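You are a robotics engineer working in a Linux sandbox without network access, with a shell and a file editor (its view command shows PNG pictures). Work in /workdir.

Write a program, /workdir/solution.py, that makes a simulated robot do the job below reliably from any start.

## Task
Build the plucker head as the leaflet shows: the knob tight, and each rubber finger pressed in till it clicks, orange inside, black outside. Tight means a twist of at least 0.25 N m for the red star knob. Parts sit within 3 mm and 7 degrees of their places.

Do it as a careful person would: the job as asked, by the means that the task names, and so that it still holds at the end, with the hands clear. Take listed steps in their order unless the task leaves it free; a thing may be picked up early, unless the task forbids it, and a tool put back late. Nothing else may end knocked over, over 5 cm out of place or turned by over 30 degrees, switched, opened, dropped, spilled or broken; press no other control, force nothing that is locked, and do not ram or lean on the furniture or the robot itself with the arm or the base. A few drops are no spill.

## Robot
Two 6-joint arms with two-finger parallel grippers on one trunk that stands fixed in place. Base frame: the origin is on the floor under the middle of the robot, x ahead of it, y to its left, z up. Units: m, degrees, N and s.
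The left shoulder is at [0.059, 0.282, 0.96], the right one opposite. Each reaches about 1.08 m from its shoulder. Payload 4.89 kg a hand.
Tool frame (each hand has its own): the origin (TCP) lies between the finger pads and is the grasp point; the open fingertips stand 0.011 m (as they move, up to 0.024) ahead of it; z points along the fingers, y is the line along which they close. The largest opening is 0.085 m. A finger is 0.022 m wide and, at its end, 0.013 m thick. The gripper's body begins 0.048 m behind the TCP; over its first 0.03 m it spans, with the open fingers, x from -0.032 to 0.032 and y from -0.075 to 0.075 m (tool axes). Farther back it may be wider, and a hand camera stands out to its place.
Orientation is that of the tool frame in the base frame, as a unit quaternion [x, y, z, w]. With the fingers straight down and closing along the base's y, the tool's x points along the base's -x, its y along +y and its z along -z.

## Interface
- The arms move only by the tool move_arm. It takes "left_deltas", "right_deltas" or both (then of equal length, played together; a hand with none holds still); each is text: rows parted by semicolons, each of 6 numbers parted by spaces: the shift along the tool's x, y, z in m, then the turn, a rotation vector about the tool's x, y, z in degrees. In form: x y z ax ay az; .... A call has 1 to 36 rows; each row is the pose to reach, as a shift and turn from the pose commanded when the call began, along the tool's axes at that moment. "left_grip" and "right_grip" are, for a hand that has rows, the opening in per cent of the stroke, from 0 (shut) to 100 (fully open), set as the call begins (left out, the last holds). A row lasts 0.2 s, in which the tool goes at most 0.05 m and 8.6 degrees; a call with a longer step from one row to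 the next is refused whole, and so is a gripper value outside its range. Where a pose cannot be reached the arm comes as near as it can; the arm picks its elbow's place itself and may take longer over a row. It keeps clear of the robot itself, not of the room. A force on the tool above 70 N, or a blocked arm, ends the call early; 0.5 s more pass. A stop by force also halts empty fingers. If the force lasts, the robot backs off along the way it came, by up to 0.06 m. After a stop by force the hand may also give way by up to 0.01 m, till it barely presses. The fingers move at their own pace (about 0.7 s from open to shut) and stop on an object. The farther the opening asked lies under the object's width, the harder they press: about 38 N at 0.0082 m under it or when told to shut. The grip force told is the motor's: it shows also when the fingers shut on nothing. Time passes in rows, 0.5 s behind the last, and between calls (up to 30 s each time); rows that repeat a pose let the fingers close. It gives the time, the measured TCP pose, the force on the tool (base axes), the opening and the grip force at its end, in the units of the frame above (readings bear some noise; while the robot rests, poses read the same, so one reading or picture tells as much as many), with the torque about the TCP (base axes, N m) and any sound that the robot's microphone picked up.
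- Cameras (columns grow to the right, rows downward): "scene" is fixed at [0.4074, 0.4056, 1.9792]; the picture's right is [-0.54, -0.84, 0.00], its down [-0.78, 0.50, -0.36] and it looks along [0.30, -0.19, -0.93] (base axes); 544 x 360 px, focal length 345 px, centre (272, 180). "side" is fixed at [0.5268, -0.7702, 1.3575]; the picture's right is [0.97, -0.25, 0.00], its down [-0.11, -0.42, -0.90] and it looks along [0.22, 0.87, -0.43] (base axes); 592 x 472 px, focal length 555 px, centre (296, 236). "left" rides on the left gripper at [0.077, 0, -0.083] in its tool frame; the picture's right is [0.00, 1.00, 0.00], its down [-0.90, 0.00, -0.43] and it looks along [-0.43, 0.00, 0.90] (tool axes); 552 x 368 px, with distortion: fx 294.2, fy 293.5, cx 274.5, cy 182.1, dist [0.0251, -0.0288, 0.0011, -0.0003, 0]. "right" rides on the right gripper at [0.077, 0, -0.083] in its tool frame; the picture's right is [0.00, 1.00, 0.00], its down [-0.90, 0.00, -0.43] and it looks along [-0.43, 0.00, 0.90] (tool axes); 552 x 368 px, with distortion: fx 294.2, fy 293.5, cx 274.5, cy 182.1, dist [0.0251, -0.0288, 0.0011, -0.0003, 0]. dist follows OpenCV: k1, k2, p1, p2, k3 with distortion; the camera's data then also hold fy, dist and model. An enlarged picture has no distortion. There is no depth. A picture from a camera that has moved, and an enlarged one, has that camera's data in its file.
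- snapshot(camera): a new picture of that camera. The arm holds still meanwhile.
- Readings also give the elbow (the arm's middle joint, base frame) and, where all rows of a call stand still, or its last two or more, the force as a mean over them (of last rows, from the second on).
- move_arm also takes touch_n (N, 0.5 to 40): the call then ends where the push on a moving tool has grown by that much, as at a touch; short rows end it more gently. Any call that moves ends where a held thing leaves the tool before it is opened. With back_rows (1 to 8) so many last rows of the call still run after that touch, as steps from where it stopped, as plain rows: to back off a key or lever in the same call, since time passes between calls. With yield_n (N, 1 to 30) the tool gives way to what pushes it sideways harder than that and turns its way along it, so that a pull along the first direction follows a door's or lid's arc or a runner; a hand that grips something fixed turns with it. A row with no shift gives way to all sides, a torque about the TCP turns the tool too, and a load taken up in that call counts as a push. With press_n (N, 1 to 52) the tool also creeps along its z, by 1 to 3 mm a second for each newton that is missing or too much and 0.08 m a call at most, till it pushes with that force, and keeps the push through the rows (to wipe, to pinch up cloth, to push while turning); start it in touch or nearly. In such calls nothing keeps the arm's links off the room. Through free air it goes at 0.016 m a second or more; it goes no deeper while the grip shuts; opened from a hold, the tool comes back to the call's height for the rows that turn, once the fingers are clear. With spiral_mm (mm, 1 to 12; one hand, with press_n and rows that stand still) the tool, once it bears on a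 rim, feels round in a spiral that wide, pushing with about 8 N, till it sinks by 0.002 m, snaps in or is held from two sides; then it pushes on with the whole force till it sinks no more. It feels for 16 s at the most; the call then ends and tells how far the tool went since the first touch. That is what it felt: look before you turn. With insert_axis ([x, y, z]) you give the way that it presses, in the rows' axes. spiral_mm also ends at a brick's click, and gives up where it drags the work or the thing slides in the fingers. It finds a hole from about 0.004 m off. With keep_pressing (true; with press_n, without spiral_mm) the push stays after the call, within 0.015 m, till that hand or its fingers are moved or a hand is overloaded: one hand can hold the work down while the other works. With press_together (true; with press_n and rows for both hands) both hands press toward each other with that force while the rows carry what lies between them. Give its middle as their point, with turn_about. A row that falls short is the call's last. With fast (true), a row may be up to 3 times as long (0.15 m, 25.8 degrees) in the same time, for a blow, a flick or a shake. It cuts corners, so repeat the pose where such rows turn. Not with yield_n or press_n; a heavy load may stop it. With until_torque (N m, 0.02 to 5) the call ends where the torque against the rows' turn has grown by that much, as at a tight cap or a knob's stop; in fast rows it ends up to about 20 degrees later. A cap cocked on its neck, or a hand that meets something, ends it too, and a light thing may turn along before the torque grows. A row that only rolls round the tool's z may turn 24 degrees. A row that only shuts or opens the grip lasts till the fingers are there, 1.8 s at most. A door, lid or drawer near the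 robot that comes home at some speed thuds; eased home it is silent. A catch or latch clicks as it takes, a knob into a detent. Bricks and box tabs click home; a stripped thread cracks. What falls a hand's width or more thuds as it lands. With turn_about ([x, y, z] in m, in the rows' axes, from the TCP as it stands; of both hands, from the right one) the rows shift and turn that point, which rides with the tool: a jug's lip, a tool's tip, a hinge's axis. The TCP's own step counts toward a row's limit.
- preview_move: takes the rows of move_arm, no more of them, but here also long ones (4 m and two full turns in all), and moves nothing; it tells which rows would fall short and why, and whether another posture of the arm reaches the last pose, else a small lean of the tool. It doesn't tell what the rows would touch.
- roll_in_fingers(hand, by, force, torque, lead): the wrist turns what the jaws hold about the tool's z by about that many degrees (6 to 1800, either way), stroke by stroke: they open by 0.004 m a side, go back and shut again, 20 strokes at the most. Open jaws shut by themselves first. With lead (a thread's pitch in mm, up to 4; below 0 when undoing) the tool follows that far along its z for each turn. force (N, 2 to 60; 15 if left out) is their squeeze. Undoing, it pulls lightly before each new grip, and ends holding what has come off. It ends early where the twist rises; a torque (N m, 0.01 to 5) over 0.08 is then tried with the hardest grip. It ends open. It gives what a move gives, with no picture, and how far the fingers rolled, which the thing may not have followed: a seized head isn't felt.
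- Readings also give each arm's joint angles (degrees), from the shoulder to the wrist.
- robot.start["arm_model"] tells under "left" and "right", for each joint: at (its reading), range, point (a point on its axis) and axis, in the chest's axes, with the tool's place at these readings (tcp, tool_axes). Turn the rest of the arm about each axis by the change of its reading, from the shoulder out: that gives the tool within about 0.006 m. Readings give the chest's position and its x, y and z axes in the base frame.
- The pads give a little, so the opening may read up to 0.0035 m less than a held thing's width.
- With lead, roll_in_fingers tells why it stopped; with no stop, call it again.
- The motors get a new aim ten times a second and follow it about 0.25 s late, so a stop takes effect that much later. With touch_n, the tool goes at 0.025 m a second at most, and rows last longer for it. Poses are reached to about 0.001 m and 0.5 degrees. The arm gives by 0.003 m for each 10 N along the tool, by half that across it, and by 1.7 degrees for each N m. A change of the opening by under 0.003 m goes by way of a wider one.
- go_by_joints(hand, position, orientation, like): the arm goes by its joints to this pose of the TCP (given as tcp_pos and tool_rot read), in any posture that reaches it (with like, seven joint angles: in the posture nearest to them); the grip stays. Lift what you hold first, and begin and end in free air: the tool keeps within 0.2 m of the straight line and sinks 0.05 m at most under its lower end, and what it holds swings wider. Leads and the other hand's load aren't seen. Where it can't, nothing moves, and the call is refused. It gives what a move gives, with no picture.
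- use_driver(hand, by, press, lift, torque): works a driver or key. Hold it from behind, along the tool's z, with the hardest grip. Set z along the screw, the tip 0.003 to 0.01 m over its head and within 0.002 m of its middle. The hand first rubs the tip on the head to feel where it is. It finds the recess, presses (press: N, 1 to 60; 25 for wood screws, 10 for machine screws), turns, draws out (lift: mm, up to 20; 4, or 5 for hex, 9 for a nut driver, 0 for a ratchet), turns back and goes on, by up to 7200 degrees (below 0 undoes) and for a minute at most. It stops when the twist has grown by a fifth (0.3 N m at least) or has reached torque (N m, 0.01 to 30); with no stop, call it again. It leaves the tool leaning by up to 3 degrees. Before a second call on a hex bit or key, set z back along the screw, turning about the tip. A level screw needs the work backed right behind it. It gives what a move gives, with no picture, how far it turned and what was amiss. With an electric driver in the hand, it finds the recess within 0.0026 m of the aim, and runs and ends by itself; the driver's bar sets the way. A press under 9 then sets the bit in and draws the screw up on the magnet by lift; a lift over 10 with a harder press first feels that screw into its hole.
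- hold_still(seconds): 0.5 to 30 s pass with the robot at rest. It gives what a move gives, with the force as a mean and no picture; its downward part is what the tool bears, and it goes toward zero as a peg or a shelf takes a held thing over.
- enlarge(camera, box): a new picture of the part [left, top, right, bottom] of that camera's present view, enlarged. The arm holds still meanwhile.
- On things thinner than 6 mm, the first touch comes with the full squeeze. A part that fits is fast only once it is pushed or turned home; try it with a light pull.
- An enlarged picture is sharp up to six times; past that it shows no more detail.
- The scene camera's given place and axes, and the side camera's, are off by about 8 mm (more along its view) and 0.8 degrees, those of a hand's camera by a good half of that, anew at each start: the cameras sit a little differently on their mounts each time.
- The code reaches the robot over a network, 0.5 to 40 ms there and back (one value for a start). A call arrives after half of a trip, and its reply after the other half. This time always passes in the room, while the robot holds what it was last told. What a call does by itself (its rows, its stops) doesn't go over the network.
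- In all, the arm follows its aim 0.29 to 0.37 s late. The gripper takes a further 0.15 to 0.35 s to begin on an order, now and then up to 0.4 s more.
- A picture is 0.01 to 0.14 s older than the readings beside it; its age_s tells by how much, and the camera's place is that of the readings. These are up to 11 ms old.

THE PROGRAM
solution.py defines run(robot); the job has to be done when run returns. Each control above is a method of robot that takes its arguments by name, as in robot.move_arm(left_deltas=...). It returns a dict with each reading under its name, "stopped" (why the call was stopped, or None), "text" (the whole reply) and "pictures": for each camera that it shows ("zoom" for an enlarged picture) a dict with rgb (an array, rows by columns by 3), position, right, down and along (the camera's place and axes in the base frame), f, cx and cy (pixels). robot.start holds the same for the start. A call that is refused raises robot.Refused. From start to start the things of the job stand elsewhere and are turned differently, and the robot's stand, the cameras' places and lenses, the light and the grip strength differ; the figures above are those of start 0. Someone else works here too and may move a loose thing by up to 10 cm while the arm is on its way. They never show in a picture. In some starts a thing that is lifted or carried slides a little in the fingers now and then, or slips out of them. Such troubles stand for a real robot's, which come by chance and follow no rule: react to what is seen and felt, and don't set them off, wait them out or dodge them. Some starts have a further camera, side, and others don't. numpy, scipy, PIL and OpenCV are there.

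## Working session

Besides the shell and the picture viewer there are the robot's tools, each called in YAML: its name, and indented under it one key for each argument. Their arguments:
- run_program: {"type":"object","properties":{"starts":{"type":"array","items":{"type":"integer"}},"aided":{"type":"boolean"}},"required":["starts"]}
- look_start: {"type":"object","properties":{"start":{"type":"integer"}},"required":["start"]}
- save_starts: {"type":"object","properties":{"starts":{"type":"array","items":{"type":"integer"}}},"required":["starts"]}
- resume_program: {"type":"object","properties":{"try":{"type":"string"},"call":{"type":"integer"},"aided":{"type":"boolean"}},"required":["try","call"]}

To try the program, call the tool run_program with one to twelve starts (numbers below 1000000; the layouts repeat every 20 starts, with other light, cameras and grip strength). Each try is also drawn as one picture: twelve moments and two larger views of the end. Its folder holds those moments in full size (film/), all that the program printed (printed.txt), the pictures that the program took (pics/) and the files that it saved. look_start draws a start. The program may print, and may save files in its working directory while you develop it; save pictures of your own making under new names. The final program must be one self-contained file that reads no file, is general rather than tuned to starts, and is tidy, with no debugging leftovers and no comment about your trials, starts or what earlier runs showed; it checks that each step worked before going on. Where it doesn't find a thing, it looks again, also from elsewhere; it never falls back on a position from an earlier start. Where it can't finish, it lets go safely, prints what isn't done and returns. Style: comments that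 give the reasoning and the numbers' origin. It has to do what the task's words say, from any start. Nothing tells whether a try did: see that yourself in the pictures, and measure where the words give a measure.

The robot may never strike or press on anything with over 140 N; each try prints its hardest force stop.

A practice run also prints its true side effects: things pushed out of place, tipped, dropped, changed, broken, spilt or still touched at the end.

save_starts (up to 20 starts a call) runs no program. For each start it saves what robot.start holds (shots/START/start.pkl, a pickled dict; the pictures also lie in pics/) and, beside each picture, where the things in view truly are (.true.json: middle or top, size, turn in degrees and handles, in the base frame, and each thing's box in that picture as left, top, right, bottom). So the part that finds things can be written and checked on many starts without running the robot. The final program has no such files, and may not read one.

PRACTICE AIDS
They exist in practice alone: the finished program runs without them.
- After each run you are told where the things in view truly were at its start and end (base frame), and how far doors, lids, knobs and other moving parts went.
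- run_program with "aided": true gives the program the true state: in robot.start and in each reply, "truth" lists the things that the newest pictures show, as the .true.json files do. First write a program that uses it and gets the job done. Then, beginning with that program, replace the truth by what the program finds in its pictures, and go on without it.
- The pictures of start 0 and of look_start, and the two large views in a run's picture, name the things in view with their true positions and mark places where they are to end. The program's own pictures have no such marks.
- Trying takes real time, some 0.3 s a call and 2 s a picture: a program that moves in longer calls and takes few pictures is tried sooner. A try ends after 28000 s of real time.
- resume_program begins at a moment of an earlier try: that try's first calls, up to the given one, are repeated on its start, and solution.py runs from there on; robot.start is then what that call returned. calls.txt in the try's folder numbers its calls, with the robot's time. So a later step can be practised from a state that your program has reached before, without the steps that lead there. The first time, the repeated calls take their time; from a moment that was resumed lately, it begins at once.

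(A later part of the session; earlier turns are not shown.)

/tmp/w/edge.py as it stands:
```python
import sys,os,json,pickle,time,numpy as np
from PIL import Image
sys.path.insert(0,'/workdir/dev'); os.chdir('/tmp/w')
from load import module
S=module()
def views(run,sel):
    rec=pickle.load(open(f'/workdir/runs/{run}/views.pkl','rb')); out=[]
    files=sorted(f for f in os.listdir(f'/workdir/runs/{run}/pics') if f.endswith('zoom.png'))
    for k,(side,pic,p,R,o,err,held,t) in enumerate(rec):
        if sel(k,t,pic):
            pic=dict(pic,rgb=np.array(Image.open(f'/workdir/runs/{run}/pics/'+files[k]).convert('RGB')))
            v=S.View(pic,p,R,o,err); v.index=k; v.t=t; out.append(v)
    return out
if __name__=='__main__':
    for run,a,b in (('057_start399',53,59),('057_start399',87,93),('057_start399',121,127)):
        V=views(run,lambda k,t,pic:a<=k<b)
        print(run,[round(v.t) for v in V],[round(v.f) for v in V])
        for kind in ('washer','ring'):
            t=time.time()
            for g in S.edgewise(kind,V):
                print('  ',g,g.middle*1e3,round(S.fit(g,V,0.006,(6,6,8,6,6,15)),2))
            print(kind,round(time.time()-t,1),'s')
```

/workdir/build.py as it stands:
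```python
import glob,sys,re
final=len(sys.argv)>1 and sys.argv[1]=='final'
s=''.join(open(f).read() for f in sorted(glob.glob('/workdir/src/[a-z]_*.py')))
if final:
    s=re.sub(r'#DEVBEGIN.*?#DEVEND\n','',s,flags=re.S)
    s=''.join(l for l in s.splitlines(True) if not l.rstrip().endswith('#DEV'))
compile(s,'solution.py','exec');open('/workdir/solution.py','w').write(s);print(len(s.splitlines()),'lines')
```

```bash
cd /workdir && sed -n 1,450p src/d_job.py
```

```text
# ---------------------------------------------------------------------------------------------
# The job
# ---------------------------------------------------------------------------------------------
# Per part: its width in the jaws, the height on it where the pads bear, and how far their tips go
# beyond that. The tips stay over whatever the part rests on; for the thin washer, by 1 mm only.
GRIPS = {kind: np.array(millimetres) * MM for kind, millimetres in dict(
    ring=(54, 6, 3), plate=(42, 22, 5), washer=(36, 4.5, 3.5), knob=(43, 14, 6.5),
    orange=(19, 82, 14), black=(19, 82, 14)).items()}
SHANK_WIDTH = 22 * MM             # of a finger between its collar and its ribs
SPARE = 15 * MM                   # the jaws come down this much wider than the part
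# Per part, over the hub's underside: where its hole meets the first close fit, and its seat. These
# are the heights of the hub's steps and of the parts below.
STACK = dict(ring=(47 * MM, 35.5 * MM), plate=(75 * MM, 48.5 * MM), washer=(101.5 * MM, 78.5 * MM),
             knob=(101.5 * MM, 95 * MM))
KNOB_HOME = 88 * MM               # the knob's underside when it is screwed down on the washer
KNOB_TORQUE = 0.55                # N m: well over the 0.25 that counts as tight
STUB = 12 * MM                    # how deep a finger goes into the plate
PITCHES = np.arange(0, 46, 7.5)   # leans of the hand on an upright finger: a leaning hand reaches farther
SPINS = np.array([about_z(yaw) for yaw in np.arange(0, 360, 7.5)])
UPRIGHT = 12                      # degrees; a finger that tilts more would have toppled
ON_EDGE = 55                      # degrees; a disc that tilts more is taken by its faces
CONTACT = 30                      # the cost of a pose in which the hand may brush against something
RELAY = 25                        # the cost of standing a finger down for the other arm
TRIES = 10                        # per step
NOTHING = np.zeros((0, 4))        # no balls to keep clear of


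def holds(part, pitches):
    """Tool poses that hold the part by its top, for every pitch and every spin about its axis."""
    width, height, beyond = GRIPS[part.kind]
    R = np.array([part.R @ SPINS @ leaning(pitch) for pitch in pitches]).reshape(-1, 3, 3)
    return part.at(height) - R[..., 2] * (fingertip(width) - beyond), R


def side_holds(finger):
    """Tool poses that hold a lying finger from above, with their costs. The cheap ones are on its
    shank, and leave its top free for the other hand."""
    level, floor = unit(np.cross(UP, finger.axis)), max(lowest(finger), TABLE)
    jaws = hand_boxes(SHANK_WIDTH + SPARE)[:2]
    poses = []
    for closing, tip_over, lean in itertools.product((level, -level), range(-30, 31, 15), range(-60, 61, 10)):
        y = turn(finger.axis * np.radians(tip_over)) @ closing      # tipped about the finger's axis
        square = unit(np.cross(y, finger.axis))
        z = turn(y * np.radians(lean)) @ square * -np.sign(square[2])       # leaning along it
        R = np.array([np.cross(y, z), y, z]).T
        for height in (13, 34, 41, 55, 69, 83):
            p = finger.at(height * MM) - z * (fingertip(SHANK_WIDTH) - 8 * MM)
            # Backed off as far as the open jaws need to clear what the finger lies on.
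            short = max(0, floor + 2 * MM + hang(R, jaws) - p[2]) / max(-z[2], 0.1)
            covers_top = height > 41 or z @ finger.axis < -0.55
            cost = (tip_over / 10) ** 2 + (lean / 20) ** 2 + abs(height - 34) / 7 + RELAY * covers_top
            poses.append((p - z * short, R, cost if short < (4 + abs(lean) / 10) * MM else np.inf))
    return tuple(np.array(column) for column in zip(*poses))


def face_holds(disc):
    """Tool poses that hold a disc by its two faces from above, with the jaws' tips just past its middle."""
    poses = []
    for y in disc.axis, -disc.axis:
        z = unit(y * y[2] - UP)
        for lean in (-30, -15, 0, 15, 30):
            R = np.array([np.cross(y, z), y, z]).T @ turn([0, np.radians(lean), 0])
            poses.append((disc.middle - R[:, 2] * (fingertip(HEIGHT[disc.kind]) - 3 * MM), R))
    return tuple(np.array(column) for column in zip(*poses))


def overlap(part, middle):
    """Seen from above: how far the part reaches into the plate at that place, with 8 mm to spare."""
    balls = balls_of(part)
    return np.max(RADIUS["plate"] + 8 * MM + balls[:, 3] - np.linalg.norm((balls[:, :3] - middle)[:, :2], axis=1))


class Job:
    """What is known of the bench, and the steps of the leaflet."""

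    def __init__(self, robot):
        self.robot = robot
        self.left, self.right = self.arms = Arm(robot, "left"), Arm(robot, "right")
        self.views, self.surveys = [], 0      # pictures of the last survey; none once they are out of date
        self.parts = {}                       # all but the fingers, wherever they are
        self.mounted = []
        self.fingers, self.seated = [], []    # loose ones, and those in the plate
        self.tray_rim = NOTHING
        self.footprints = np.zeros((0, 2))    # where things were seen to stand: between them there is bench
        self.misses = []                      # tool poses at which a grasp has failed

    # ---- moving about ------------------------------------------------------------------------
    @property
    def ceiling(self):
        """A height 13 mm over everything on the job's part of the bench."""
        tops = [finger.at(HEIGHT[finger.kind])[2] for finger in self.fingers + self.seated]
        return max([TABLE + 0.11] + tops) + 13 * MM

    def headroom(self, part):
        """How far over that place the part is carried."""
        return self.ceiling + sag(part) - part.p[2]

    def park(self, arm):
        """Takes the hand to its own side in front of the bench, out of the other's way and sight."""
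        p = np.array([0.45, 0.55 * arm.sign, TABLE + 0.31])
        if np.linalg.norm(arm.p - p) > 0.03:
            arm.travel(p, leaning(0), self.ceiling)

    def other(self, arm):
        return self.right if arm is self.left else self.left

    def look_from(self, arm, target, radius, distance, *sides):
        """One picture from each side, given as (slant, bearing)."""
        self.park(self.other(arm))
        return [arm.look_from(target, radius, distance, *side, self.ceiling) for side in sides]

    def nearest_arm(self, p):
        return min((arm for arm in self.arms if arm.calibrated or arm is self.left),
                   key=lambda arm: np.linalg.norm(p - arm.base))

    # ---- finding things ----------------------------------------------------------------------
    def survey(self, arms):
        """Six wide pictures per arm, along its half of the bench; from other places each time."""
        self.views = []
        for arm in sorted(arms, key=lambda arm: abs(arm.p[1])):
            stations = np.linspace(0.62, -0.04, 6) if arm is self.left else np.linspace(-0.5, 0.08, 6)
            if abs(arm.p[1] - stations[0]) > abs(arm.p[1] - stations[-1]):
                stations = stations[::-1]
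            for k, y in enumerate(stations):
                x, slant = (0.86, 25) if (k + self.surveys) % 2 else (0.77, 38)
                target = np.array([x, y + 0.03 * (self.surveys % 3 - 1), TABLE])
                self.views += self.look_from(arm, target, None, 0.42, (slant, round(-0.5 * arm.heading(target))))
        self.surveys += 1

    def calibrate(self, arm, plate, known):
        """Fits the arm's camera mount, and the plate's pose unless it is known, to the plate's holes."""
        views = self.look_from(arm, plate.middle, 0.115, 0.26, (25, 55), (15, 0), (25, -55), (55, 0))
        before = arm.camera_error.copy()
        for seen in candidates("plate", views[1:2], plate.p[2], 2):
            if known:
                arm.camera_error[:3] += (plate.p - seen.p) @ views[1].tool
                seen = plate.copy()
            slack = (0.2, 0.2, 0.2, 0.05, 0.05, 0.1) if known else (8, 8, 8, 2, 2, 3)
            share = fit(seen, views, 8 * MM, slack, error=arm.camera_error)
            note("calibrate", arm.side, share, seen, arm.camera_error[:3] * 1e3, np.degrees(arm.camera_error[3:]))  #DEV
            [show(view, [seen]) for view in views]  #DEV
            if share > 0.75:
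                arm.calibrated = True
                return seen
            arm.camera_error[:] = before
        return None

    def make_ready(self, arm):
        """The right camera is calibrated on the plate as the left one has measured it."""
        if not arm.calibrated and not self.calibrate(arm, self.parts["plate"], known=True):
            raise Mishap(f"the {arm.side} camera could not be calibrated")

    def inspect(self, part, arm=None):
        """Refines the pose of the hub or a flat part from close by; returns the share of its outline seen."""
        arm = arm or self.nearest_arm(part.p)
        guesses = [part.copy()]
        if part.kind == "hub":
            views = self.look_from(arm, part.at(0.025), 0.11, 0.28, (45, -45), (15, 0), (45, 35))
            slack = 6, 6, 4, 0.05, 0.05, 3
        else:
            views = self.look_from(arm, part.middle, RADIUS[part.kind] + 0.02, 0.24, (45, 25), (20, -15))
            if part.kind == "knob":     # its lobes may have turned
                guesses += [Part("knob", part.p, part.R @ about_z(yaw)) for yaw in (15, 30, 45)]
            slack = (6, 6, 2, 0.5, 0.5, 1.5) if part.kind in self.mounted else (6, 6, 6, 8, 8, 15)
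        for finger in self.seated:
            hide(finger, views)
        shares = [fit(guess, views, 6 * MM, slack) for guess in guesses]
        best = guesses[np.argmax(shares)]
        part.share = fit(best, views, 2 * MM, slack)
        part.p, part.R = best.p, best.R
        note(np.round(shares, 2))  #DEV
        note("inspect", part, round(part.share, 2))  #DEV
        [show(view, [part]) for view in views]  #DEV
        return part.share

    def spot(self, kind, least=0.5):
        """The hub or a flat part, if the last survey shows that share of its outline and a close look
        bears it out. A part may lie on the bench, on its seat, or fallen on the hub or the plate."""
        floors = [2 * MM] if kind == "hub" else [2 * MM, STACK[kind][1], 16 * MM, 36 * MM, 62 * MM, 80 * MM]
        slack, clearly = ((6, 6, 6, 0.05, 0.05, 3), 0.55) if kind == "hub" else ((6, 6, 8, 6, 6, 15), 0.65)
        level = (part for floor in floors for part in candidates(kind, self.views, TABLE + floor, 3))
        for part in itertools.chain(level, edgewise(kind, self.views) if kind in DISCS else []):
            if not self.left.calibrated:            # the plate is sought first, for this purpose
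                part = self.calibrate(self.left, part, known=False)
                if part:
                    return part
            elif fit(part, self.views, 6 * MM, slack) > least and self.inspect(part) > clearly:
                return part
        return None

    def find(self, kind):
        """Finds the hub or a flat part; surveys again, from other places, if need be."""
        for attempt, least in enumerate((0.5, 0.4, 0.3)):
            if attempt:
                self.survey(self.arms if self.left.calibrated else [self.left])
            part = self.spot(kind, least)
            if part:
                return part
        raise Mishap(f"the {kind} is nowhere to be seen")

    def follow_head(self):
        """The hub stands loose, and a push can shift it. Measures it anew, by the plate once that
        covers it, and moves along what is known to be on it."""
        before = self.parts["plate" if "plate" in self.mounted else "hub"].copy()
        now = before.copy()
        if self.inspect(now, self.left) < 0.6:
            now = self.spot(before.kind)
        if now is None:                 # it is hidden by what is on it
            return
        spin = max((now.R @ about_z(yaw) @ before.R.T for yaw in range(0, 360, REPEATS[now.kind])), key=np.trace)
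        note("head moved", (now.p - before.p) * 1e3, np.degrees(Rotation.from_matrix(spin).as_rotvec()))  #DEV
        for part in [self.parts[kind] for kind in self.mounted] + self.seated:
            part.p, part.R = now.p + spin @ (part.p - before.p), spin @ part.R

    def find_tray_rim(self):
        """The green tray's rim stands 9 mm over the bench, in the way of jaws that take a flat part."""
        green = np.uint8(solidity("tray", self.views, TABLE + 7 * MM) > 0.48)
        green = cv2.morphologyEx(green, cv2.MORPH_OPEN, np.ones((3, 3)))
        outlines = cv2.findContours(green, cv2.RETR_EXTERNAL, cv2.CHAIN_APPROX_NONE)[0]
        if outlines:
            middle, size, angle = cv2.minAreaRect(max(outlines, key=cv2.contourArea))
            rim = rectangle(0.0, np.array(size) * GRID.cell / 2 - 3 * MM, 0)[:, :3] @ about_z(90 - angle).T
            self.tray_rim = np.c_[GRID.point(*middle[::-1], TABLE + 4.5 * MM) + rim, np.full(len(rim), 4.5 * MM)]
            note("tray", GRID.point(*middle[::-1], 0) * 1e3, np.array(size) * 2.5, angle)  #DEV

    def find_rack(self):
        """The fingers' rack matters only as a thing to keep clear of."""
        for rack in candidates("rack", self.views, TABLE, 2):
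            share = fit(rack, self.views, 6 * MM, (6, 6, 2, 0.05, 0.05, 3))
            note("rack", rack, round(share, 2))  #DEV
            if share > 0.6:
                self.parts["rack"] = rack
                return

    def is_short_of(self, colour):
        return sum(finger.kind == colour for finger in self.fingers + self.seated) < len(HOLES[colour][1])

    def find_loose_fingers(self):
        """Lists the fingers of the last survey. Shadows and the leaflet's drawings pass for one now
        and then, but with less of their outline; so those, and any that lie, get a closer look."""
        known = [self.parts["hub"]] + self.seated
        found = find_fingers(self.views, known)
        note("fingers", *["\n      %s %.2f" % (f, f.share) for f in found])  #DEV
        if "knob" not in self.mounted:          # so far they are only things to keep clear of
            self.fingers = [finger for finger in found if finger.share > 0.6]
            return
        self.fingers = [finger for finger in found if finger.share > 0.7 and finger.tilt < UPRIGHT]
        for guess in [finger for finger in found if finger not in self.fingers]:
            if self.is_short_of(guess.kind) and all(np.linalg.norm(finger.middle - guess.middle) > 0.015
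                                                    for finger in self.fingers + self.seated):
                views = self.look_from(self.nearest_arm(guess.p), guess.middle, 0.11, 0.32,
                                       (35, -45), (15, 0), (50, 0), (35, 45))
                more = find_fingers(views, known + self.fingers)
                note("closer", guess, *["\n      %s %.2f" % (f, f.share) for f in more])  #DEV
                [show(view, more) for view in views]  #DEV
                self.fingers += [finger for finger in more if finger.share > 0.6]
        if any(map(self.is_short_of, FINGERS)):         # one may have rolled under the plate's rim
            more = find_fingers(self.views, known + self.fingers + [self.parts["plate"]])
            note("under", *["\n      %s %.2f" % (f, f.share) for f in more])  #DEV
            self.fingers += [finger for finger in more if finger.share > 0.7]
        [show(view, self.fingers) for view in self.views]  #DEV

    def take_stock(self):
        """Finds whatever is still loose, unless the last survey still holds."""
        if self.views:
            return
        self.survey([arm for arm in self.arms if arm.calibrated or arm is self.left])
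        if self.mounted:
            self.follow_head()
        for kind in ("plate", "hub", "ring", "washer", "knob"):
            if kind not in self.mounted:
                self.parts[kind] = self.find(kind)
        self.mounted = self.mounted or ["hub"]          # the leaflet's step 1: it stands upright already
        self.find_tray_rim()
        self.find_rack()
        self.find_loose_fingers()
        things = [self.parts[kind] for kind in ("hub", "rack") if kind in self.parts]
        feet = [finger.p[None] for finger in self.fingers if finger.share > 0.75 and finger.tilt < UPRIGHT]
        self.footprints = np.vstack([self.footprints] + [
            points[:, :2] for points in [self.tray_rim, *map(balls_of, things), *feet]])

    # ---- choosing how to hold ----------------------------------------------------------------
    def obstacles(self, without=(), more=()):
        """All known things as balls, less and plus those parts."""
        things = list(self.parts.values()) + self.fingers + self.seated + list(more)
        if "plate" in self.mounted:     # the hand comes from above, so it cannot get under the plate
            things += [Part("plate", self.parts["plate"].p - depth * UP) for depth in (15 * MM, 30 * MM)]
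        return np.vstack([self.tray_rim] + [balls_of(thing) for thing in things if thing not in without])

    def costs(self, arm, p, R, width, balls, rise):
        """For tool poses: a cost for reach, there and that much higher, and for nearness to things."""
        cost = np.maximum(arm.strain(p, R), arm.strain(p + rise * UP, R))
        boxes = hand_boxes(width + SPARE)
        cost[p[:, 2] - hang(R, boxes[6:]) < TABLE + 0.028] = np.inf                 # the rack is 18 mm high
        cost += (np.maximum(TABLE + 2 * MM - p[:, 2] + hang(R, boxes[:2]), 0) / MM) ** 2
        for missed_p, missed_R in self.misses:
            cost += 8 * (np.linalg.norm(p - missed_p, axis=1) < 0.02) * (np.abs(R[..., 1] @ missed_R[:, 1]) > 0.94)
        good = np.isfinite(cost)
        if good.any():
            gap = arm.clearance(p[good], R[good], width + SPARE, balls)
            cost[good] += (np.maximum(10 * MM - gap, 0) / (3 * MM)) ** 2 + CONTACT * (gap < 1.5 * MM)
        return cost

    def top_costs(self, arm, part, balls):
        """The poses that hold the part by its top, and their costs, by pitch and spin."""
        pitches = PITCHES if part.kind in FINGERS else PITCHES[:2]
        p, R = holds(part, pitches)
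        cost = self.costs(arm, p, R, GRIPS[part.kind][0], balls, self.headroom(part))
        cost = cost.reshape(len(pitches), -1) + (pitches[:, None] / (20 if part.kind in FINGERS else 3)) ** 2 / 2
        return p.reshape(*cost.shape, 3), R.reshape(*cost.shape, 3, 3), cost

    def top_grasp(self, arm, part, pitch):
        p, R, cost = self.top_costs(arm, part, self.obstacles([part]))
        best = pitch, cost[pitch].argmin()
        return cost[best], p[best], R[best]

    def side_grasp(self, arm, finger, balls):
        p, R, cost = side_holds(finger)
        cost = cost + self.costs(arm, p, R, SHANK_WIDTH, balls, self.headroom(finger))
        return cost.min(), p[cost.argmin()], R[cost.argmin()]

    def deliveries(self, arm, goal):
        """The tool poses that put the held part at the goal, one for each spin that the goal allows."""
        if goal.kind == "plate":        # the square drive leaves four ways
            R = goal.R @ SPINS[::len(SPINS) // 4] @ arm.held.R.T
        else:
            x = unit(np.cross([0, 1, 0], arm.held.axis))
            R = SPINS @ np.array([-x, np.cross(arm.held.axis, -x), arm.held.axis])
        return goal.p - R @ arm.held.p, R

    def delivery_costs(self, arm, goal):
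        # The stack lies under the jaws' tips by the way that its parts are held.
        balls = np.vstack([NOTHING, *map(balls_of, self.fingers)]) if goal.kind in STACK else self.obstacles()
        return self.costs(arm, *self.deliveries(arm, goal), GRIPS[goal.kind][0], balls, self.headroom(goal))

    # ---- picking up and setting down ---------------------------------------------------------
    def pick(self, arm, part, grasp):
        """Takes the part with the grasp (cost, position, axes), after a last look from just over it."""
        cost, p, R = grasp
        if not np.isfinite(cost):
            raise Mishap(f"the {part.kind} part is out of reach")
        self.park(self.other(arm))
        standing = part.kind in FINGERS and part.tilt < UPRIGHT
        lying = part.kind in FINGERS and not standing
        width = SHANK_WIDTH if lying else HEIGHT[part.kind] if part.tilt > ON_EDGE else GRIPS[part.kind][0]
        above = max(part.at(HEIGHT[part.kind])[2], part.middle[2] + 0.03) + 12 * MM
        arm.travel(np.r_[p[:2], above + hang(R, hand_boxes(width + SPARE)[:2])], R, self.ceiling, width + SPARE)
        self.misses.append((p, R))      # till the grasp has proved itself
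        view, before = arm.look_at(part, self.fingers + self.seated), part.copy()
        share = fit(part, [view], 5 * MM, (4, 4, 1, 0.5, 0.5, 0.5) if standing else (3, 3, 1, 2, 2, 3))
        note("last look", arm.side, part, round(share, 2), (part.middle - before.middle) * 1e3, "cost", round(cost, 1))  #DEV
        show(view, [part])  #DEV
        if share < 0.5:
            raise Mishap(f"the {part.kind} part is not where it was seen")
        spin = part.R @ before.R.T
        p, R = part.p + spin @ (p - before.p), spin @ R
        arm.settle(np.r_[p[:2], arm.p[2]], R)
        if arm.move((p, R), touch=6) and arm.p[2] > p[2] + 3.5 * MM:
            raise Mishap(f"the jaws met something beside the {part.kind} part")
        arm.set_jaws(0)
        # The pads give by up to 3.5 mm. A lying finger is 16 to 26.5 mm wide, as the place may be.
        if not (-9 if lying else -4) * MM < arm.opening - width < (5.5 if lying else 1.5) * MM:
            raise Mishap(f"the jaws did not close on the {part.kind} part alone")
        arm.take(part)
        arm.held.p[1] -= arm.held.at(-arm.held.p @ arm.held.axis)[1]        # the jaws have centred it
        arm.taken_at = arm.p, arm.R
        self.parts.pop(part.kind, None)
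        self.fingers = [finger for finger in self.fingers if finger is not part]
        self.lift(arm, part)
        self.misses.pop()

    def lift(self, arm, part):
        """Lifts the part that the jaws have just closed on, and it alone, to the ceiling."""
        (p, R), width = arm.taken_at, arm.opening
        # 18 mm up frees a finger from the rack; 20 mm takes a flat part well over the tray's rim. Half
        # a tray weighs over 3 N, which shows within 6 mm unless the part can tip on it first.
        for height in (18,) if part.kind in FINGERS else (6, 20):
            lifted = p + height * MM * UP
            arm.move((lifted, R), (lifted, R), step=10 * MM)
            note("lifted", arm.force)  #DEV
            if arm.bears_more():
                break
        if part.kind in FINGERS and arm.opening < width - 1 * MM:       # it tapers by that much in 9 mm
            arm.move((p, R), step=4 * MM, touch=3)
            arm.held = None
            raise Mishap(f"the {part.kind} finger slides in the jaws")
        if arm.bears_more():
            arm.move((p, R), step=10 * MM)
            if part.kind in FINGERS or not self.pull_off_tray(arm):
                arm.held = None
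                raise Mishap(f"something came up with the {part.kind} part")
        if "plate" in self.mounted and part.p[2] < self.parts["plate"].p[2] - 0.02:
            middle = self.parts["plate"].p
            under = overlap(part, middle)
            if under > 0:               # out from under the plate's rim first
                arm.move((lifted + unit((part.middle - middle) * [1, 1, 0]) * under, R), step=10 * MM)
        if part.kind in DISCS + ("knob",) and lowest(part) < TABLE + 12 * MM and len(self.tray_rim):
            self.draw_inward(arm)
        arm.rise(self.ceiling)
        arm.measure_load(self.fingers + self.seated)

    def draw_inward(self, arm):
        """Takes a small part low over the bench towards the tray's middle, as far as the way is free:
        it lay near the bench's edge, and one that falls there from higher up can roll off."""
        balls, load = self.obstacles(), balls_of(arm.load())
        way = (self.tray_rim[:, :3].mean(0) - arm.load().p) * [1, 1, 0]
        shifts = np.arange(0, min(np.linalg.norm(way), 0.15) + 1 * MM, 5 * MM)[:, None] * unit(way)
        p, R = arm.p + shifts, np.tile(arm.R, (len(shifts), 1, 1))
        gap = np.minimum(arm.clearance(p, R, arm.opening, balls),
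                         (gaps(load[:, :3] + shifts[:, None], balls) - load[:, 3]).min(1))
        free = np.cumprod((gap > 6 * MM) & (arm.strain(p + self.headroom(arm.load()) * UP, R) < 5)).sum()
        note("inward", free, len(p), gap[:3] * 1e3)  #DEV
        if free > 1:
            arm.move((p[free - 1], arm.R), step=20 * MM)
            arm.taken_at = np.r_[arm.p[:2], arm.taken_at[0][2]], arm.R      # a safer place to put it back

    def tray_hold(self, helper, part, hand, balls):
        """The cost and the tool pose for the helper's shut jaws on the tray, as near to the part as
        there is room between the other hand and the things, which are both given as balls."""
        middle = self.tray_rim[:, :3].mean(0)
        spots = [middle + (part.p - middle) * [share, share, 0] + [0, aside * helper.sign, 0]
                 for share in (0, 0.25, 0.5, 0.75) for aside in (0, 0.03, 0.06, 0.09)]
        axes = [about_z(helper.heading(middle) + bearing) @ leaning(pitch) @ about_z(roll)
                for bearing in (0, 15, 30, 60) for pitch in (20, 30) for roll in range(0, 360, 30)]
        spots, R = (np.array(column) for column in zip(*itertools.product(spots, axes)))
        p = spots + (hang(R, hand_boxes(0)[:2]) + 3 * MM)[:, None] * UP
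        # It sinks as it presses, so things count as higher. It comes down past the other hand, which then rises.
        balls = np.vstack([balls + [0, 0, 8 * MM, 0]]
                          + [hand + [0, 0, shift, 8 * MM] for shift in (-0.12, -0.08, -0.04, 0, 0.04)])
        cost = self.costs(helper, p, R, -SPARE, balls, self.ceiling - TABLE)
        best = (cost + 100 * np.linalg.norm(spots - part.middle, axis=1)).argmin()
        note("hold tray", cost[best], spots[best] * 1e3, R[best][:, 2], R[best][:, 0])  #DEV
        return cost[best], p[best], R[best]

    def pull_off_tray(self, arm):
        """Pulls up a part that is jammed on the tray's rim, while the other hand holds the tray down.
        Returns whether it came free."""
        helper, part, hand = self.other(arm), arm.load(), arm.balls(arm.p, arm.R, arm.opening)
        if gaps(part.p, self.tray_rim) > 0.04:
            return False
        cost, p, R = self.tray_hold(helper, part, hand, self.obstacles())
        if cost > CONTACT:              # the next try will find more room
            self.release(arm)
            self.parts[part.kind] = part
            self.make_room(part, lambda balls: self.tray_hold(helper, part, hand, balls)[0], 0.3)
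            return False
        # It comes in level along its own heading, which keeps it off the other hand's wrist.
        above = np.r_[p[:2], self.ceiling + helper.depth(p, R)]
        aside = above + 0.12 * unit((helper.base - p) * [1, 1, 0])
        helper.travel(aside, R, self.ceiling, 0)
```

```bash
cd /workdir && sed -n 450,900p src/d_job.py
```

```text
        helper.travel(aside, R, self.ceiling, 0)
        try:
            helper.move((above, R), (p + 0.02 * UP, R))
            helper.move((p - 6 * MM * UP, R), step=4 * MM, touch=4)
            for _ in range(3):
                helper.pull(-30, 0.5)
            return self.work_loose(arm)
        finally:
            helper.settle(above, R)
            helper.move((aside, R))
            self.park(helper)

    def work_loose(self, arm):
        """Pulls steadily at a jammed part, which then creeps out; returns whether it came free. One side
        may give first and let it tip, so it is free only once the hand has risen by its full width."""
        part, (p, R) = arm.load(), arm.taken_at
        newtons = min(0.45 * arm.squeeze, 15)           # the pads slip at 0.55 of their squeeze
        for _ in range(60):
            before = arm.p[2]
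            arm.pull(newtons, 15 if arm.bears_more() else 1)
            if not arm.bears_more() and arm.p[2] > p[2] + 2 * RADIUS[part.kind]:
                return True
            # The pads creep too. Once they may be half off it they take it anew, unless it is just giving way.
            if arm.bears_more() and arm.tips > part.middle[2] and arm.p[2] < before + 1 * MM:
                arm.set_jaws(arm.opening + 10 * MM)
                view, axis = arm.look_at(part, self.fingers), part.axis
                share = fit(part, [view], 6 * MM, (3, 3, 4, 10, 10, 1))
                note("J open", part, round(share, 2), arm.squeeze)  #DEV
                show(view, [part])  #DEV
                if share < 0.6 or angle_between(part.axis, axis) > 4:
                    return False        # it has tipped, and would flip in a grip from the old direction
                arm.settle(p - 1.5 * MM * UP, R)
                arm.set_jaws(0)
                arm.take(part)
                arm.pull(newtons, 1)
        arm.settle(p, R)
        return False

    def hover(self, arm, goal, height, spin):
        """Brings the held part to that height over its goal, allowing for how it now sits in the jaws."""
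        p, R = self.deliveries(arm, goal)
        arm.settle(p[spin] + height * UP, R[spin], touch=8)

    def carry(self, arm, goal):
        """Carries the held part to the ceiling over its goal and measures it there; returns the spin."""
        cost = self.delivery_costs(arm, goal)
        spin = cost.argmin()
        note("delivery", arm.side, goal, "cost", round(cost[spin], 1), "spin", spin)  #DEV
        if not np.isfinite(cost[spin]):
            raise Mishap(f"the {arm.side} arm cannot reach the place of the {goal.kind} part")
        p, R = self.deliveries(arm, goal)
        arm.travel(p[spin] + self.headroom(goal) * UP, R[spin], self.ceiling)
        arm.measure_load(self.fingers + self.seated)
        self.hover(arm, goal, self.ceiling - goal.p[2] - 5 * MM, spin)
        return spin

    def lower(self, arm, goal):
        """Lowers the held part till it touches; returns how far over the goal it then is."""
        arm.move((arm.p + (goal.p[2] - 2 * MM - arm.load().p[2]) * UP, arm.R), step=4 * MM, touch=3)
        return arm.load().p[2] - goal.p[2]

    def release(self, arm):
        arm.set_jaws(arm.opening + 12 * MM)
        arm.rise(self.ceiling)

    def free_places(self, half=np.zeros(3)):
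        """Points with room for a finger, which stands there or else lies from -half to half, and their
        costs. The best come first: far from the bench's edge and from the parts yet to be fetched, and
        just so far from the hub that a finger which topples there does not end up under the plate."""
        hub, balls = self.parts["hub"].p, self.obstacles()
        # The leaflet stands behind the hub.
        steps = itertools.product(np.arange(-0.3, 0.07 - abs(half[0]), 0.02), np.arange(-0.7, 0.45, 0.02), [0])
        places = np.r_[hub[:2], TABLE] + list(steps)
        if half.any() and "rack" in self.parts:         # it may lie on the rack, whose holes keep it from standing
            rack, steps = self.parts["rack"], itertools.product((-0.03, 0, 0.03), (-0.06, -0.03, 0, 0.03, 0.06), [0])
            places = np.vstack([places, rack.at(HEIGHT["rack"]) + list(steps) @ rack.R.T])
        borders = spatial.ConvexHull(self.footprints).equations
        waiting = [balls_of(self.parts[kind]) for kind in STACK if kind in self.parts and kind not in self.mounted]
        cost = np.zeros(len(places))
        for points in places - half, places, places + half:
            inside = -(points[:, :2] @ borders[:, :2].T + borders[:, 2]).max(1)
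            gap = gaps(points + 27 * MM * UP, balls)
            away = np.linalg.norm((points - hub)[:, :2], axis=1)
            free = (inside > 0) & (gap > 25 * MM) & (away > RADIUS["plate"] + 0.04)
            drawback = 10 * np.abs(away - RADIUS["plate"] - HEIGHT["black"]) + 60 * np.maximum(0.1 - inside, 0) \
                + 20 * np.maximum(0.2 - gaps(points, np.vstack([NOTHING, *waiting])), 0)
            cost = np.maximum(cost, np.where(free, drawback, np.inf))
        best = np.argsort(cost)[:np.isfinite(cost).sum()]
        return places[best], cost[best]

    def stand(self, arm, next_arm):
        """Stands the held finger on a free place, where next_arm can take it."""
        balls, options = self.obstacles(), []
        for place, cost in zip(*self.free_places()):
            if len(options) > 2 and cost > options[2][0]:       # no later place can be among the best three
                break
            spot = Part(arm.held.kind, place)
            cost += self.delivery_costs(arm, spot).min()
            if np.isfinite(cost):
                options.append((cost + min(self.top_costs(next_arm, spot, balls)[2].min(), 500), spot))
                options.sort(key=lambda option: option[0])
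        if not options:
            raise Mishap("there is no free place for the finger")
        # If it touches too early at every place, it hangs askew, and is let go where it touches.
        for _, spot in options[:3]:
            self.carry(arm, spot)
            if self.lower(arm, spot) < 8 * MM:          # the tray's floor is 4 mm thick
                break
        self.fingers.append(Part(arm.held.kind, arm.load().p))
        self.release(arm)
        return self.fingers[-1]

    def open_place(self, arm):
        """A tool pose that lays the held finger in the open, or else back where it was."""
        p, R = arm.taken_at
        finger = Part(arm.held.kind, p + R @ arm.held.p, R @ arm.held.R)
        offset = p - np.r_[finger.middle[:2], lowest(finger) + 3 * MM]
        options, balls = [(500, p, R)], self.obstacles()
        for spin in SPINS[::4]:
            places, cost = self.free_places(spin @ finger.axis * [0.04, 0.04, 0])
            goals = places + spin @ offset
            cost += self.costs(arm, goals, np.tile(spin @ R, (len(goals), 1, 1)), SHANK_WIDTH, balls,
                               self.headroom(finger))
            for k in np.argsort(cost)[:min(2, np.isfinite(cost).sum())]:
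                laid = Part(finger.kind, goals[k] + spin @ (finger.p - p) + 3 * MM * UP, spin @ finger.R)
                options.append((cost[k] + self.fetch_costs(laid, balls).min(), goals[k], spin @ R))
        return min(options, key=lambda option: option[0])[1:]

    def let_go(self, arm):
        """Frees the hand: a finger that is held by its top is stood up, anything else is put back."""
        if arm.held is not None and arm.taken_at is None:
            self.stand(arm, arm)
            return
        if arm.held is not None:
            p, R = arm.taken_at
            arm.travel(p + 0.035 * UP, R, self.ceiling)
            arm.move((p - 8 * MM * UP, R), step=4 * MM, touch=3)
            if arm.opening < GRIPS[arm.held.kind][0] / 2:
                # It is on edge. Leaning twice as far as it could stand, it falls flat instead of rolling.
                raised = arm.p + 0.02 * UP
                axes = np.array([R @ turn([np.radians(lean), 0, 0]) for lean in (30, -30)])
                cost = self.costs(arm, np.array([raised, raised]), axes, arm.opening, self.obstacles(), 0.03)
                leaned = axes[cost.argmin()]
                arm.move((raised, R), (raised, leaned))
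                arm.move((raised - 0.035 * UP, leaned), step=4 * MM, touch=3)
        self.release(arm)

    # ---- steps 2 to 5: the stack on the hub --------------------------------------------------
    def seat_of(self, kind):
        hub = self.parts["hub"]
        return Part(kind, hub.at(STACK[kind][1]), hub.R)

    def is_seated(self, part):
        """Whether it is within the job's 3 mm and 7 degrees; the knob may be anywhere on its thread."""
        off = part.p - self.seat_of(part.kind).p
        low = KNOB_HOME - STACK["knob"][1] if part.kind == "knob" else 0
        return np.hypot(*off[:2]) < 3 * MM and low - 2.5 * MM < off[2] < 2.5 * MM and part.tilt < 6

    def clear_way(self):
        """Sets aside the fingers that the plate would come down on or cover."""
        for finger in list(self.fingers):
            if overlap(finger, self.parts["hub"].p) > 2 * MM:
                self.set_aside(finger)

    def take_by_faces(self, disc):
        arm, (p, R) = self.nearest_arm(disc.p), face_holds(disc)
        cost = self.costs(arm, p, R, HEIGHT[disc.kind], self.obstacles([disc]), self.headroom(disc))
        cost += 10 * (1 + R[:, 2, 2])       # the more upright the better
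        self.pick(arm, disc, (cost.min(), p[cost.argmin()], R[cost.argmin()]))

    def feed(self, arm, goal):
        """Carries the held part over the hub, and lets it down onto its seat."""
        def height():       # if it sits deep in the jaws, their tips land first, and it slides down the last bit
            return min(arm.load().p[2], arm.tips) - goal.p[2]

        spin = self.carry(arm, goal)
        for radius in (3, 5):
            self.hover(arm, goal, STACK[goal.kind][0] - STACK[goal.kind][1] + 4 * MM, spin)
            self.lower(arm, goal)
            if height() > 1.5 * MM:     # a plain push first: a spiral that begins on the seat drags the hub
                arm.press(8)
            if height() > 1.5 * MM:
                arm.feel_in(10, radius)
            note("fed", arm.load(), (arm.load().p - goal.p) * 1e3)  #DEV
            if height() < 3.5 * MM:
                return
            arm.move((arm.p + 4 * MM * UP, arm.R))
            arm.measure_load()
        raise Mishap(f"the {goal.kind} does not go onto the hub")

    def mount(self, kind):
        """Puts the part on the hub, with the arm that is best placed, and sees that it is seated."""
        self.take_stock()
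        part, goal = self.parts[kind], self.seat_of(kind)
        if part.tilt > ON_EDGE:
            self.take_by_faces(part)
            raise Mishap(f"the {kind} stood on edge, and is laid flat")
        if not self.is_seated(part):
            if kind == "plate":
                self.clear_way()
            self.make_room(part, lambda balls: self.top_costs(self.nearest_arm(part.p), part, balls)[2].min())
            options = [(self.top_grasp(arm, part, pitch)[0] + self.top_costs(arm, goal, NOTHING)[2][pitch].min()
                        + 10 * (not arm.calibrated), arm, pitch) for arm in self.arms for pitch in (0, 1)]
            _, arm, pitch = min(options, key=lambda option: option[0])
            self.make_ready(arm)
            self.pick(arm, part, self.top_grasp(arm, part, pitch))
            self.feed(arm, goal)
            part = Part(kind, goal.p, arm.load().R)
            self.release(arm)
            if self.inspect(part, arm) < 0.6 or not self.is_seated(part):
                raise Mishap(f"the {kind} is not on its seat")
        self.parts[kind] = part
        if kind == "knob":
            self.tighten(part)
            self.inspect(self.parts["plate"], self.left)        # its holes' final places
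            self.views = []             # the fingers have yet to be surveyed with both cameras
        self.mounted.append(kind)

    def tighten(self, knob):
        """Screws the knob down till the wrist feels the torque, and sees that it has come home."""
        p, R = holds(Part("knob", knob.p), [0])
        arm = min(self.arms, key=lambda arm: arm.strain(p, R).min() + 10 * (not arm.calibrated))
        best = arm.strain(p, R).argmin()
        self.park(self.other(arm))
        arm.travel(p[best] + 0.02 * UP, R[best], self.ceiling, GRIPS["knob"][0] + SPARE)
        arm.settle(p[best], R[best], touch=8)
        # Six turns bring it down; one call makes about three.
        tight = any("torque asked for" in arm.roll(1800, KNOB_TORQUE) for _ in range(6))
        self.release(arm)
        knob.p[2] = self.parts["hub"].p[2] + KNOB_HOME
        if not tight or self.inspect(knob, arm) < 0.6 or knob.p[2] > self.parts["hub"].p[2] + KNOB_HOME + 2.5 * MM:
            raise Mishap("the knob is not down and tight")

    # ---- steps 6 and 7: the fingers ----------------------------------------------------------
    def free_holes(self, colour):
        plate = self.parts["plate"]
        holes = [Part(colour, plate.at(HEIGHT["plate"] - STUB) + plate.R @ middle) for middle in hole_middles(colour)]
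        return [hole for hole in holes if all(np.linalg.norm(hole.p - finger.p) > 0.01 for finger in self.seated)]

    def meeting(self, giver, taker, pitch):
        """The cheapest way for the two hands to meet at the giver's finger: the cost, the giver's tool
        pose, and the taker's in the finger's frame."""
        spots = {(self.parts["hub"].p[0] - 0.08, -0.05): 0, (0.66, 0.0): 3}     # over the bench if both reach there
        options = []
        for spot, height, rise, bearing in itertools.product(spots, (0.09, 0.16), (35, 50, 65, 80), (60, 90, 120)):
            axis = np.cos(np.radians(rise)) * bearings(bearing * taker.sign) + np.sin(np.radians(rise)) * UP
            finger = Part(giver.held.kind, np.r_[spot, self.ceiling + height] - 0.045 * axis, swing(UP, axis))
            R = finger.R @ SPINS @ giver.held.R.T
            p = finger.p - R @ giver.held.p
            # The giver comes from its own side, which keeps the wrists apart. To point back at the
            # robot, it would have to pass through its full stretch.
            giving = giver.strain(p, R) + 20 * np.maximum(0.3 + R[:, 1, 2] * giver.sign, 0)
            giving[(R[:, 0, 2] < 0) | (p[:, 2] - giver.depth(p, R) < self.ceiling)] = np.inf
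            k = giving.argmin()
            q, Q = holds(finger, [pitch])
            gap = taker.clearance(q, Q, GRIPS[finger.kind][0] + SPARE, giver.balls(p[k], R[k], SHANK_WIDTH))
            taking = np.maximum(taker.strain(q, Q), taker.strain(q + 0.06 * axis, Q)) \
                + (np.maximum(25 * MM - gap, 0) / (4 * MM)) ** 2
            j = taking.argmin()
            hold = R[k] @ giver.held.R
            options.append((giving[k] + taking[j] + spots[spot] + 20 * (height - 0.09),
                            (p[k], R[k]), ((q[j] - finger.p) @ hold, hold.T @ Q[j])))
        return min(options, key=lambda option: option[0])

    def hand_over(self, giver, taker, pitch):
        """Passes a finger that is held by its shank to the other hand, which takes it by its top."""
        cost, pose, (hold_p, hold_R) = self.meeting(giver, taker, pitch)
        note("handover cost", round(cost, 1), pose[0], pose[1][:, 2], pose[1] @ giver.held.axis)  #DEV
        if cost > CONTACT:
            giver.taken_at = self.open_place(giver)
            raise Mishap("the second hand has no room at the finger, which is laid down for a better hold")
        giver.travel(*pose, self.ceiling)
        giver.measure_load(self.fingers + self.seated)
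        finger = giver.load()
        p, R, width = finger.p + finger.R @ hold_p, finger.R @ hold_R, GRIPS[finger.kind][0]
        try:
            taker.travel(p + 0.06 * finger.axis, R, self.ceiling, width + SPARE)
            taker.settle(p + 0.04 * finger.axis, R)
            show(taker.look(finger.middle, 0.07), [finger])  #DEV
            taker.settle(p, R, touch=6)
            taker.set_jaws(0)
            if abs(taker.opening - width) > 4 * MM:
                raise Mishap("the second hand missed the finger")
        except Mishap:
            taker.set_jaws(width + SPARE)
            taker.move((taker.p + 0.06 * finger.axis, taker.R))
            self.park(taker)
            raise
        taker.take(finger)
        taker.taken_at = None
        giver.set_jaws(SHANK_WIDTH + 20 * MM)
        giver.settle(giver.p - 0.08 * giver.R[:, 2], giver.R)
        self.park(giver)
        taker.measure_load(self.fingers + self.seated)

    def fetch(self, arm, finger, pitch):
        """Gets the finger into the arm's hand, held by its top with the pitch of that number."""
        if finger.tilt < UPRIGHT:
            self.pick(arm, finger, self.top_grasp(arm, finger, pitch))
            arm.taken_at = None
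        else:
            giver = self.other(arm)
            self.pick(giver, finger, self.side_grasp(giver, finger, self.obstacles([finger])))
            self.hand_over(giver, arm, PITCHES[pitch])

    def fetch_costs(self, finger, balls):
        """By arm and pitch: the cost of fetching the finger from among the balls."""
        if finger.tilt < UPRIGHT:
            return np.array([self.top_costs(arm, finger, balls)[2].min(1) for arm in self.arms])
        return np.array([self.side_grasp(self.other(arm), finger, balls)[0] + (PITCHES / 20) ** 2
                         for arm in self.arms])

    def set_aside(self, finger):
        """Stands the finger on a free place."""
        cost = self.fetch_costs(finger, self.obstacles([finger])) + [[0], [10 * (not self.right.calibrated)]]
        side, pitch = np.unravel_index(cost.argmin(), cost.shape)
        arm = self.arms[side]
        self.make_ready(arm if finger.tilt < UPRIGHT else self.right)
        note("ASIDE", finger, arm.side, PITCHES[pitch], cost.min())  #DEV
        self.fetch(arm, finger, pitch)
        self.stand(arm, arm)

    def make_room(self, part, cost_among, radius=0.15):
        """Sets aside a finger, within the radius, that leaves a hand no room at the part; returns
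        whether there was one."""
        def cost_without(*fingers):
            return cost_among(self.obstacles([part, *fingers]))

        away = {finger: np.linalg.norm(finger.middle - part.middle) for finger in self.fingers if finger is not part}
        near = [finger for finger in away if away[finger] < radius]
        if not near or not cost_without() > cost_without(*near) + CONTACT / 2:
            return False
        self.set_aside(min(near, key=lambda finger: cost_without(finger) + 20 * away[finger]))
        return True

    def choose(self, colour):
        """The next finger of that colour, its hole, the arm that inserts it, that hand's pitch, and the
        other hand's pitch if that has to bring the finger within reach first.

        Fingers are shared out over the holes at the least total cost, rated as if all other holes
        were full. The pair that would then be hardest goes first, while there is still room; a
        finger that is hemmed in by loose ones waits till they are gone, and one that has fallen on
        the plate goes before all."""
        holes = self.free_holes(colour)
        fingers = [finger for finger in self.fingers if finger.kind == colour]
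        placing = np.array([[self.top_costs(arm, hole, self.obstacles([hole], holes))[2].min(1) for arm in self.arms]
                            for hole in holes])

        def totals(direct):             # by finger, hole, arm and pitch
            relayed = direct[:, ::-1].min(2, keepdims=True) + RELAY
            return np.minimum(np.minimum(direct, relayed)[:, None] + placing, 500)

        alone = totals(np.array([self.fetch_costs(finger, self.obstacles(self.fingers, holes)) for finger in fingers]))
        direct = np.array([self.fetch_costs(finger, self.obstacles([finger], holes)) for finger in fingers])
        now = totals(direct)
        urgency = np.where(now.min((2, 3)) < 500, 3 * alone.min((2, 3)) - 2 * now.min((2, 3)), -np.inf)
        urgency += [[1000 * (lowest(finger) > TABLE + 0.04)] for finger in fingers]
        pairs = list(zip(*optimize.linear_sum_assignment(alone.min((2, 3)))))
        note("pairs", [(int(f), int(h), round(float(alone[f, h].min()), 1), round(float(now[f, h].min()), 1)) for f, h in pairs])  #DEV
        f, h = max(pairs, key=urgency.__getitem__)
        arm, pitch = np.unravel_index(now[f, h].argmin(), now[f, h].shape)
        first_pitch = direct[f, 1 - arm].argmin() if direct[f, 1 - arm].min() + RELAY < direct[f, arm, pitch] else None
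        return fingers[f], holes[h], self.arms[arm], pitch, first_pitch

    def insert(self, arm, hole, pitch):
        """Presses the held finger in till it clicks; each new try feels wider and presses harder.
        Only the click counts: a finger that is jammed askew in its hole also resists a light pull."""
        for newtons, radius in ((20, 3), (26, 5), (32, 7)):
            self.hover(arm, hole, STUB + 6 * MM, self.carry(arm, hole))
            arm.feel_in(newtons, radius)
            note("fed", arm.load(), (arm.load().p - hole.p) * 1e3, arm.heard("snap", "click"))  #DEV
            if arm.heard("snap", "click"):
                self.seated.append(hole)
                self.release(arm)
                return
            if "it sank" in str(arm.reply["stopped"]) and arm.load().p[2] < hole.p[2] + STUB / 3:
                self.release(arm)       # it is held askew and bears on its collar; let go, it stands up in the hole
                self.fetch(arm, hole.copy(), pitch)
        raise Mishap(f"the {hole.kind} finger does not click in")

    def fit_finger(self, colour):
        """Fetches and inserts one finger of that colour, after setting aside any that hem it in."""
        self.make_ready(self.right)
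        for _ in range(4):
            self.take_stock()
            if not any(finger.kind == colour for finger in self.fingers):
                raise Mishap(f"no {colour} finger is to be seen")
            finger, hole, arm, pitch, first_pitch = self.choose(colour)
            if not self.make_room(finger, lambda balls: self.fetch_costs(finger, balls).min()):
                break
        else:
            raise Mishap(f"there is no room at the {colour} finger")
        note("CHOICE", finger, "->", hole, arm.side, PITCHES[pitch], first_pitch)  #DEV
        if first_pitch is not None:
            self.fetch(self.other(arm), finger, first_pitch)
            finger = self.stand(self.other(arm), arm)
        self.fetch(arm, finger, pitch)
        self.insert(arm, hole, pitch)

    # ---- the whole ---------------------------------------------------------------------------
    def retry(self, step, *arguments):
        """Does the step. After a mishap the hands are freed, and it begins anew with a fresh survey."""
        for attempt in range(TRIES):
            try:
                if attempt:
                    self.views = []
                    for arm in self.arms:
                        self.let_go(arm)
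                return step(*arguments)
            except Mishap as mishap:
                print(mishap)
                note("MISHAP", mishap)  #DEV
        raise Mishap(f"Giving up after {TRIES} tries")

    def build(self):
        for kind in STACK:
            self.retry(self.mount, kind)
        for colour in FINGERS:
            while self.free_holes(colour):
                self.retry(self.fit_finger, colour)

    def left_to_do(self):
        steps = [kind for kind in STACK if kind not in self.mounted]
        for colour in FINGERS:
            count = len(HOLES[colour][1]) - sum(finger.kind == colour for finger in self.seated)
            steps += [f"{count} {colour} finger(s)"] * (count > 0)
        return steps

    def withdraw(self):
        """Ends with both hands empty and away from the bench."""
        for arm in sorted(self.arms, key=lambda arm: arm.held is None):
            for step in (self.let_go, self.park):
                try:
                    step(arm)
                except Mishap as mishap:
                    print(mishap)


def run(robot):
    job = Job(robot)
    DEV["job"] = job  #DEV
    try:
        job.build()
        print("The plucker head is built.")
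    except Mishap as mishap:
        print(f"{mishap}. Not done: {', '.join(job.left_to_do())}")
    finally:  #DEV
        finish()  #DEV
    job.withdraw()
```

```bash
cd /workdir && cat exp/edge.py; cat lg.sh lf.sh; cat dev/lint.py; diff <(python3 build.py >/dev/null; cat solution.py) solution.py | head
```

```text
# ---- practice only: stop after the washer; off layout 19, first stand the ring and the washer on edge ----
import os
START = int(os.getcwd().split("start")[-1]) if "start" in os.getcwd() else 0
def build(self):
    for kind in ("ring", "plate", "washer"):
        self.retry(self.mount, kind)
Job.build = build
_feed = Job.feed
def feed(self, arm, goal):
    if START % 20 != 19 and goal.kind in DISCS and not DEV.get(goal.kind):
        DEV[goal.kind] = True
        mid = self.tray_rim[:, :3].mean(0)
        spot = np.array([mid[0] - 0.09, mid[1] + (0.03 if goal.kind == "washer" else 0.2), TABLE + 0.046])
        R = leaning(83)
        arm.travel(spot + 0.03 * UP, R, self.ceiling)
        arm.move((spot, R), touch=4)
        arm.set_jaws(arm.opening + 0.012)
        arm.move((arm.p - 0.03 * R[:, 2], R))
        arm.rise(self.ceiling)
        raise Mishap("INJECT on edge " + goal.kind)
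    _feed(self, arm, goal)
Job.feed = feed
#!/bin/bash
# lg.sh run [from to] : notes only
grep -v "   \. \|guess\|rough" runs/$1/log.txt | awk -v a=${2:-0} -v b=${3:-99999} '{if ($1+0>0) t=$1+0; if (t>=a && t<=b) print}' | cut -c1-170
#!/bin/bash
# lf.sh run from to : everything
grep -v "guess" runs/$1/log.txt | awk -v a=${2:-0} -v b=${3:-99999} '{if ($1+0>0) t=$1+0; if (t>=a && t<=b) print}' | sed "s/'insert_axis[^]]*\]//; s/'left_grip'/g/; s/'right_grip'/g/; s/\(\.[0-9][0-9]\)[0-9]\{5,\}/\1/g" | cut -c1-${4:-200}
import ast,re,collections
src=open('/workdir/solution.py').read(); t=ast.parse(src)
names=collections.Counter()
for n in ast.walk(t):
    if isinstance(n,ast.Name) and isinstance(n.ctx,ast.Load): names[n.id]+=1
    if isinstance(n,ast.Attribute) and isinstance(n.ctx,ast.Load): names[n.attr]+=1
for n in ast.walk(t):
    if isinstance(n,(ast.FunctionDef,ast.ClassDef)) and not names[n.name] and not n.name.startswith('__'): print('unused def',n.name)
    if isinstance(n,ast.Attribute) and isinstance(n.ctx,ast.Store) and not names[n.attr]: print('unused attr',n.attr)
for n in t.body:
    if isinstance(n,ast.Assign):
        for x in n.targets:
            if isinstance(x,ast.Name) and not names[x.id]: print('unused const',x.id)
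    if isinstance(n,(ast.Import,ast.ImportFrom)):
        for a in n.names:
            if not names[a.asname or a.name]: print('unused import',a.name)
for f in ast.walk(t):
    if isinstance(f,ast.FunctionDef):
        st={n.id for n in ast.walk(f) if isinstance(n,ast.Name) and isinstance(n.ctx,ast.Store)}|{a.arg for a in f.args.args}
        ld={n.id for n in ast.walk(f) if isinstance(n,ast.Name) and isinstance(n.ctx,ast.Load)}
        u=st-ld-{'_','self'}
        if u: print('unused local',f.name,u)
        if not ast.get_docstring(f) and f.end_lineno-f.lineno>7: print('no doc',f.name,f.end_lineno-f.lineno)
for w in ('note(','show(','trace(','keep(','DEV','open(','truth','start ','trial','earlier run'):
    for i,l in enumerate(src.splitlines(),1):
        if w in l: print(w,i,l.strip()[:130])
```

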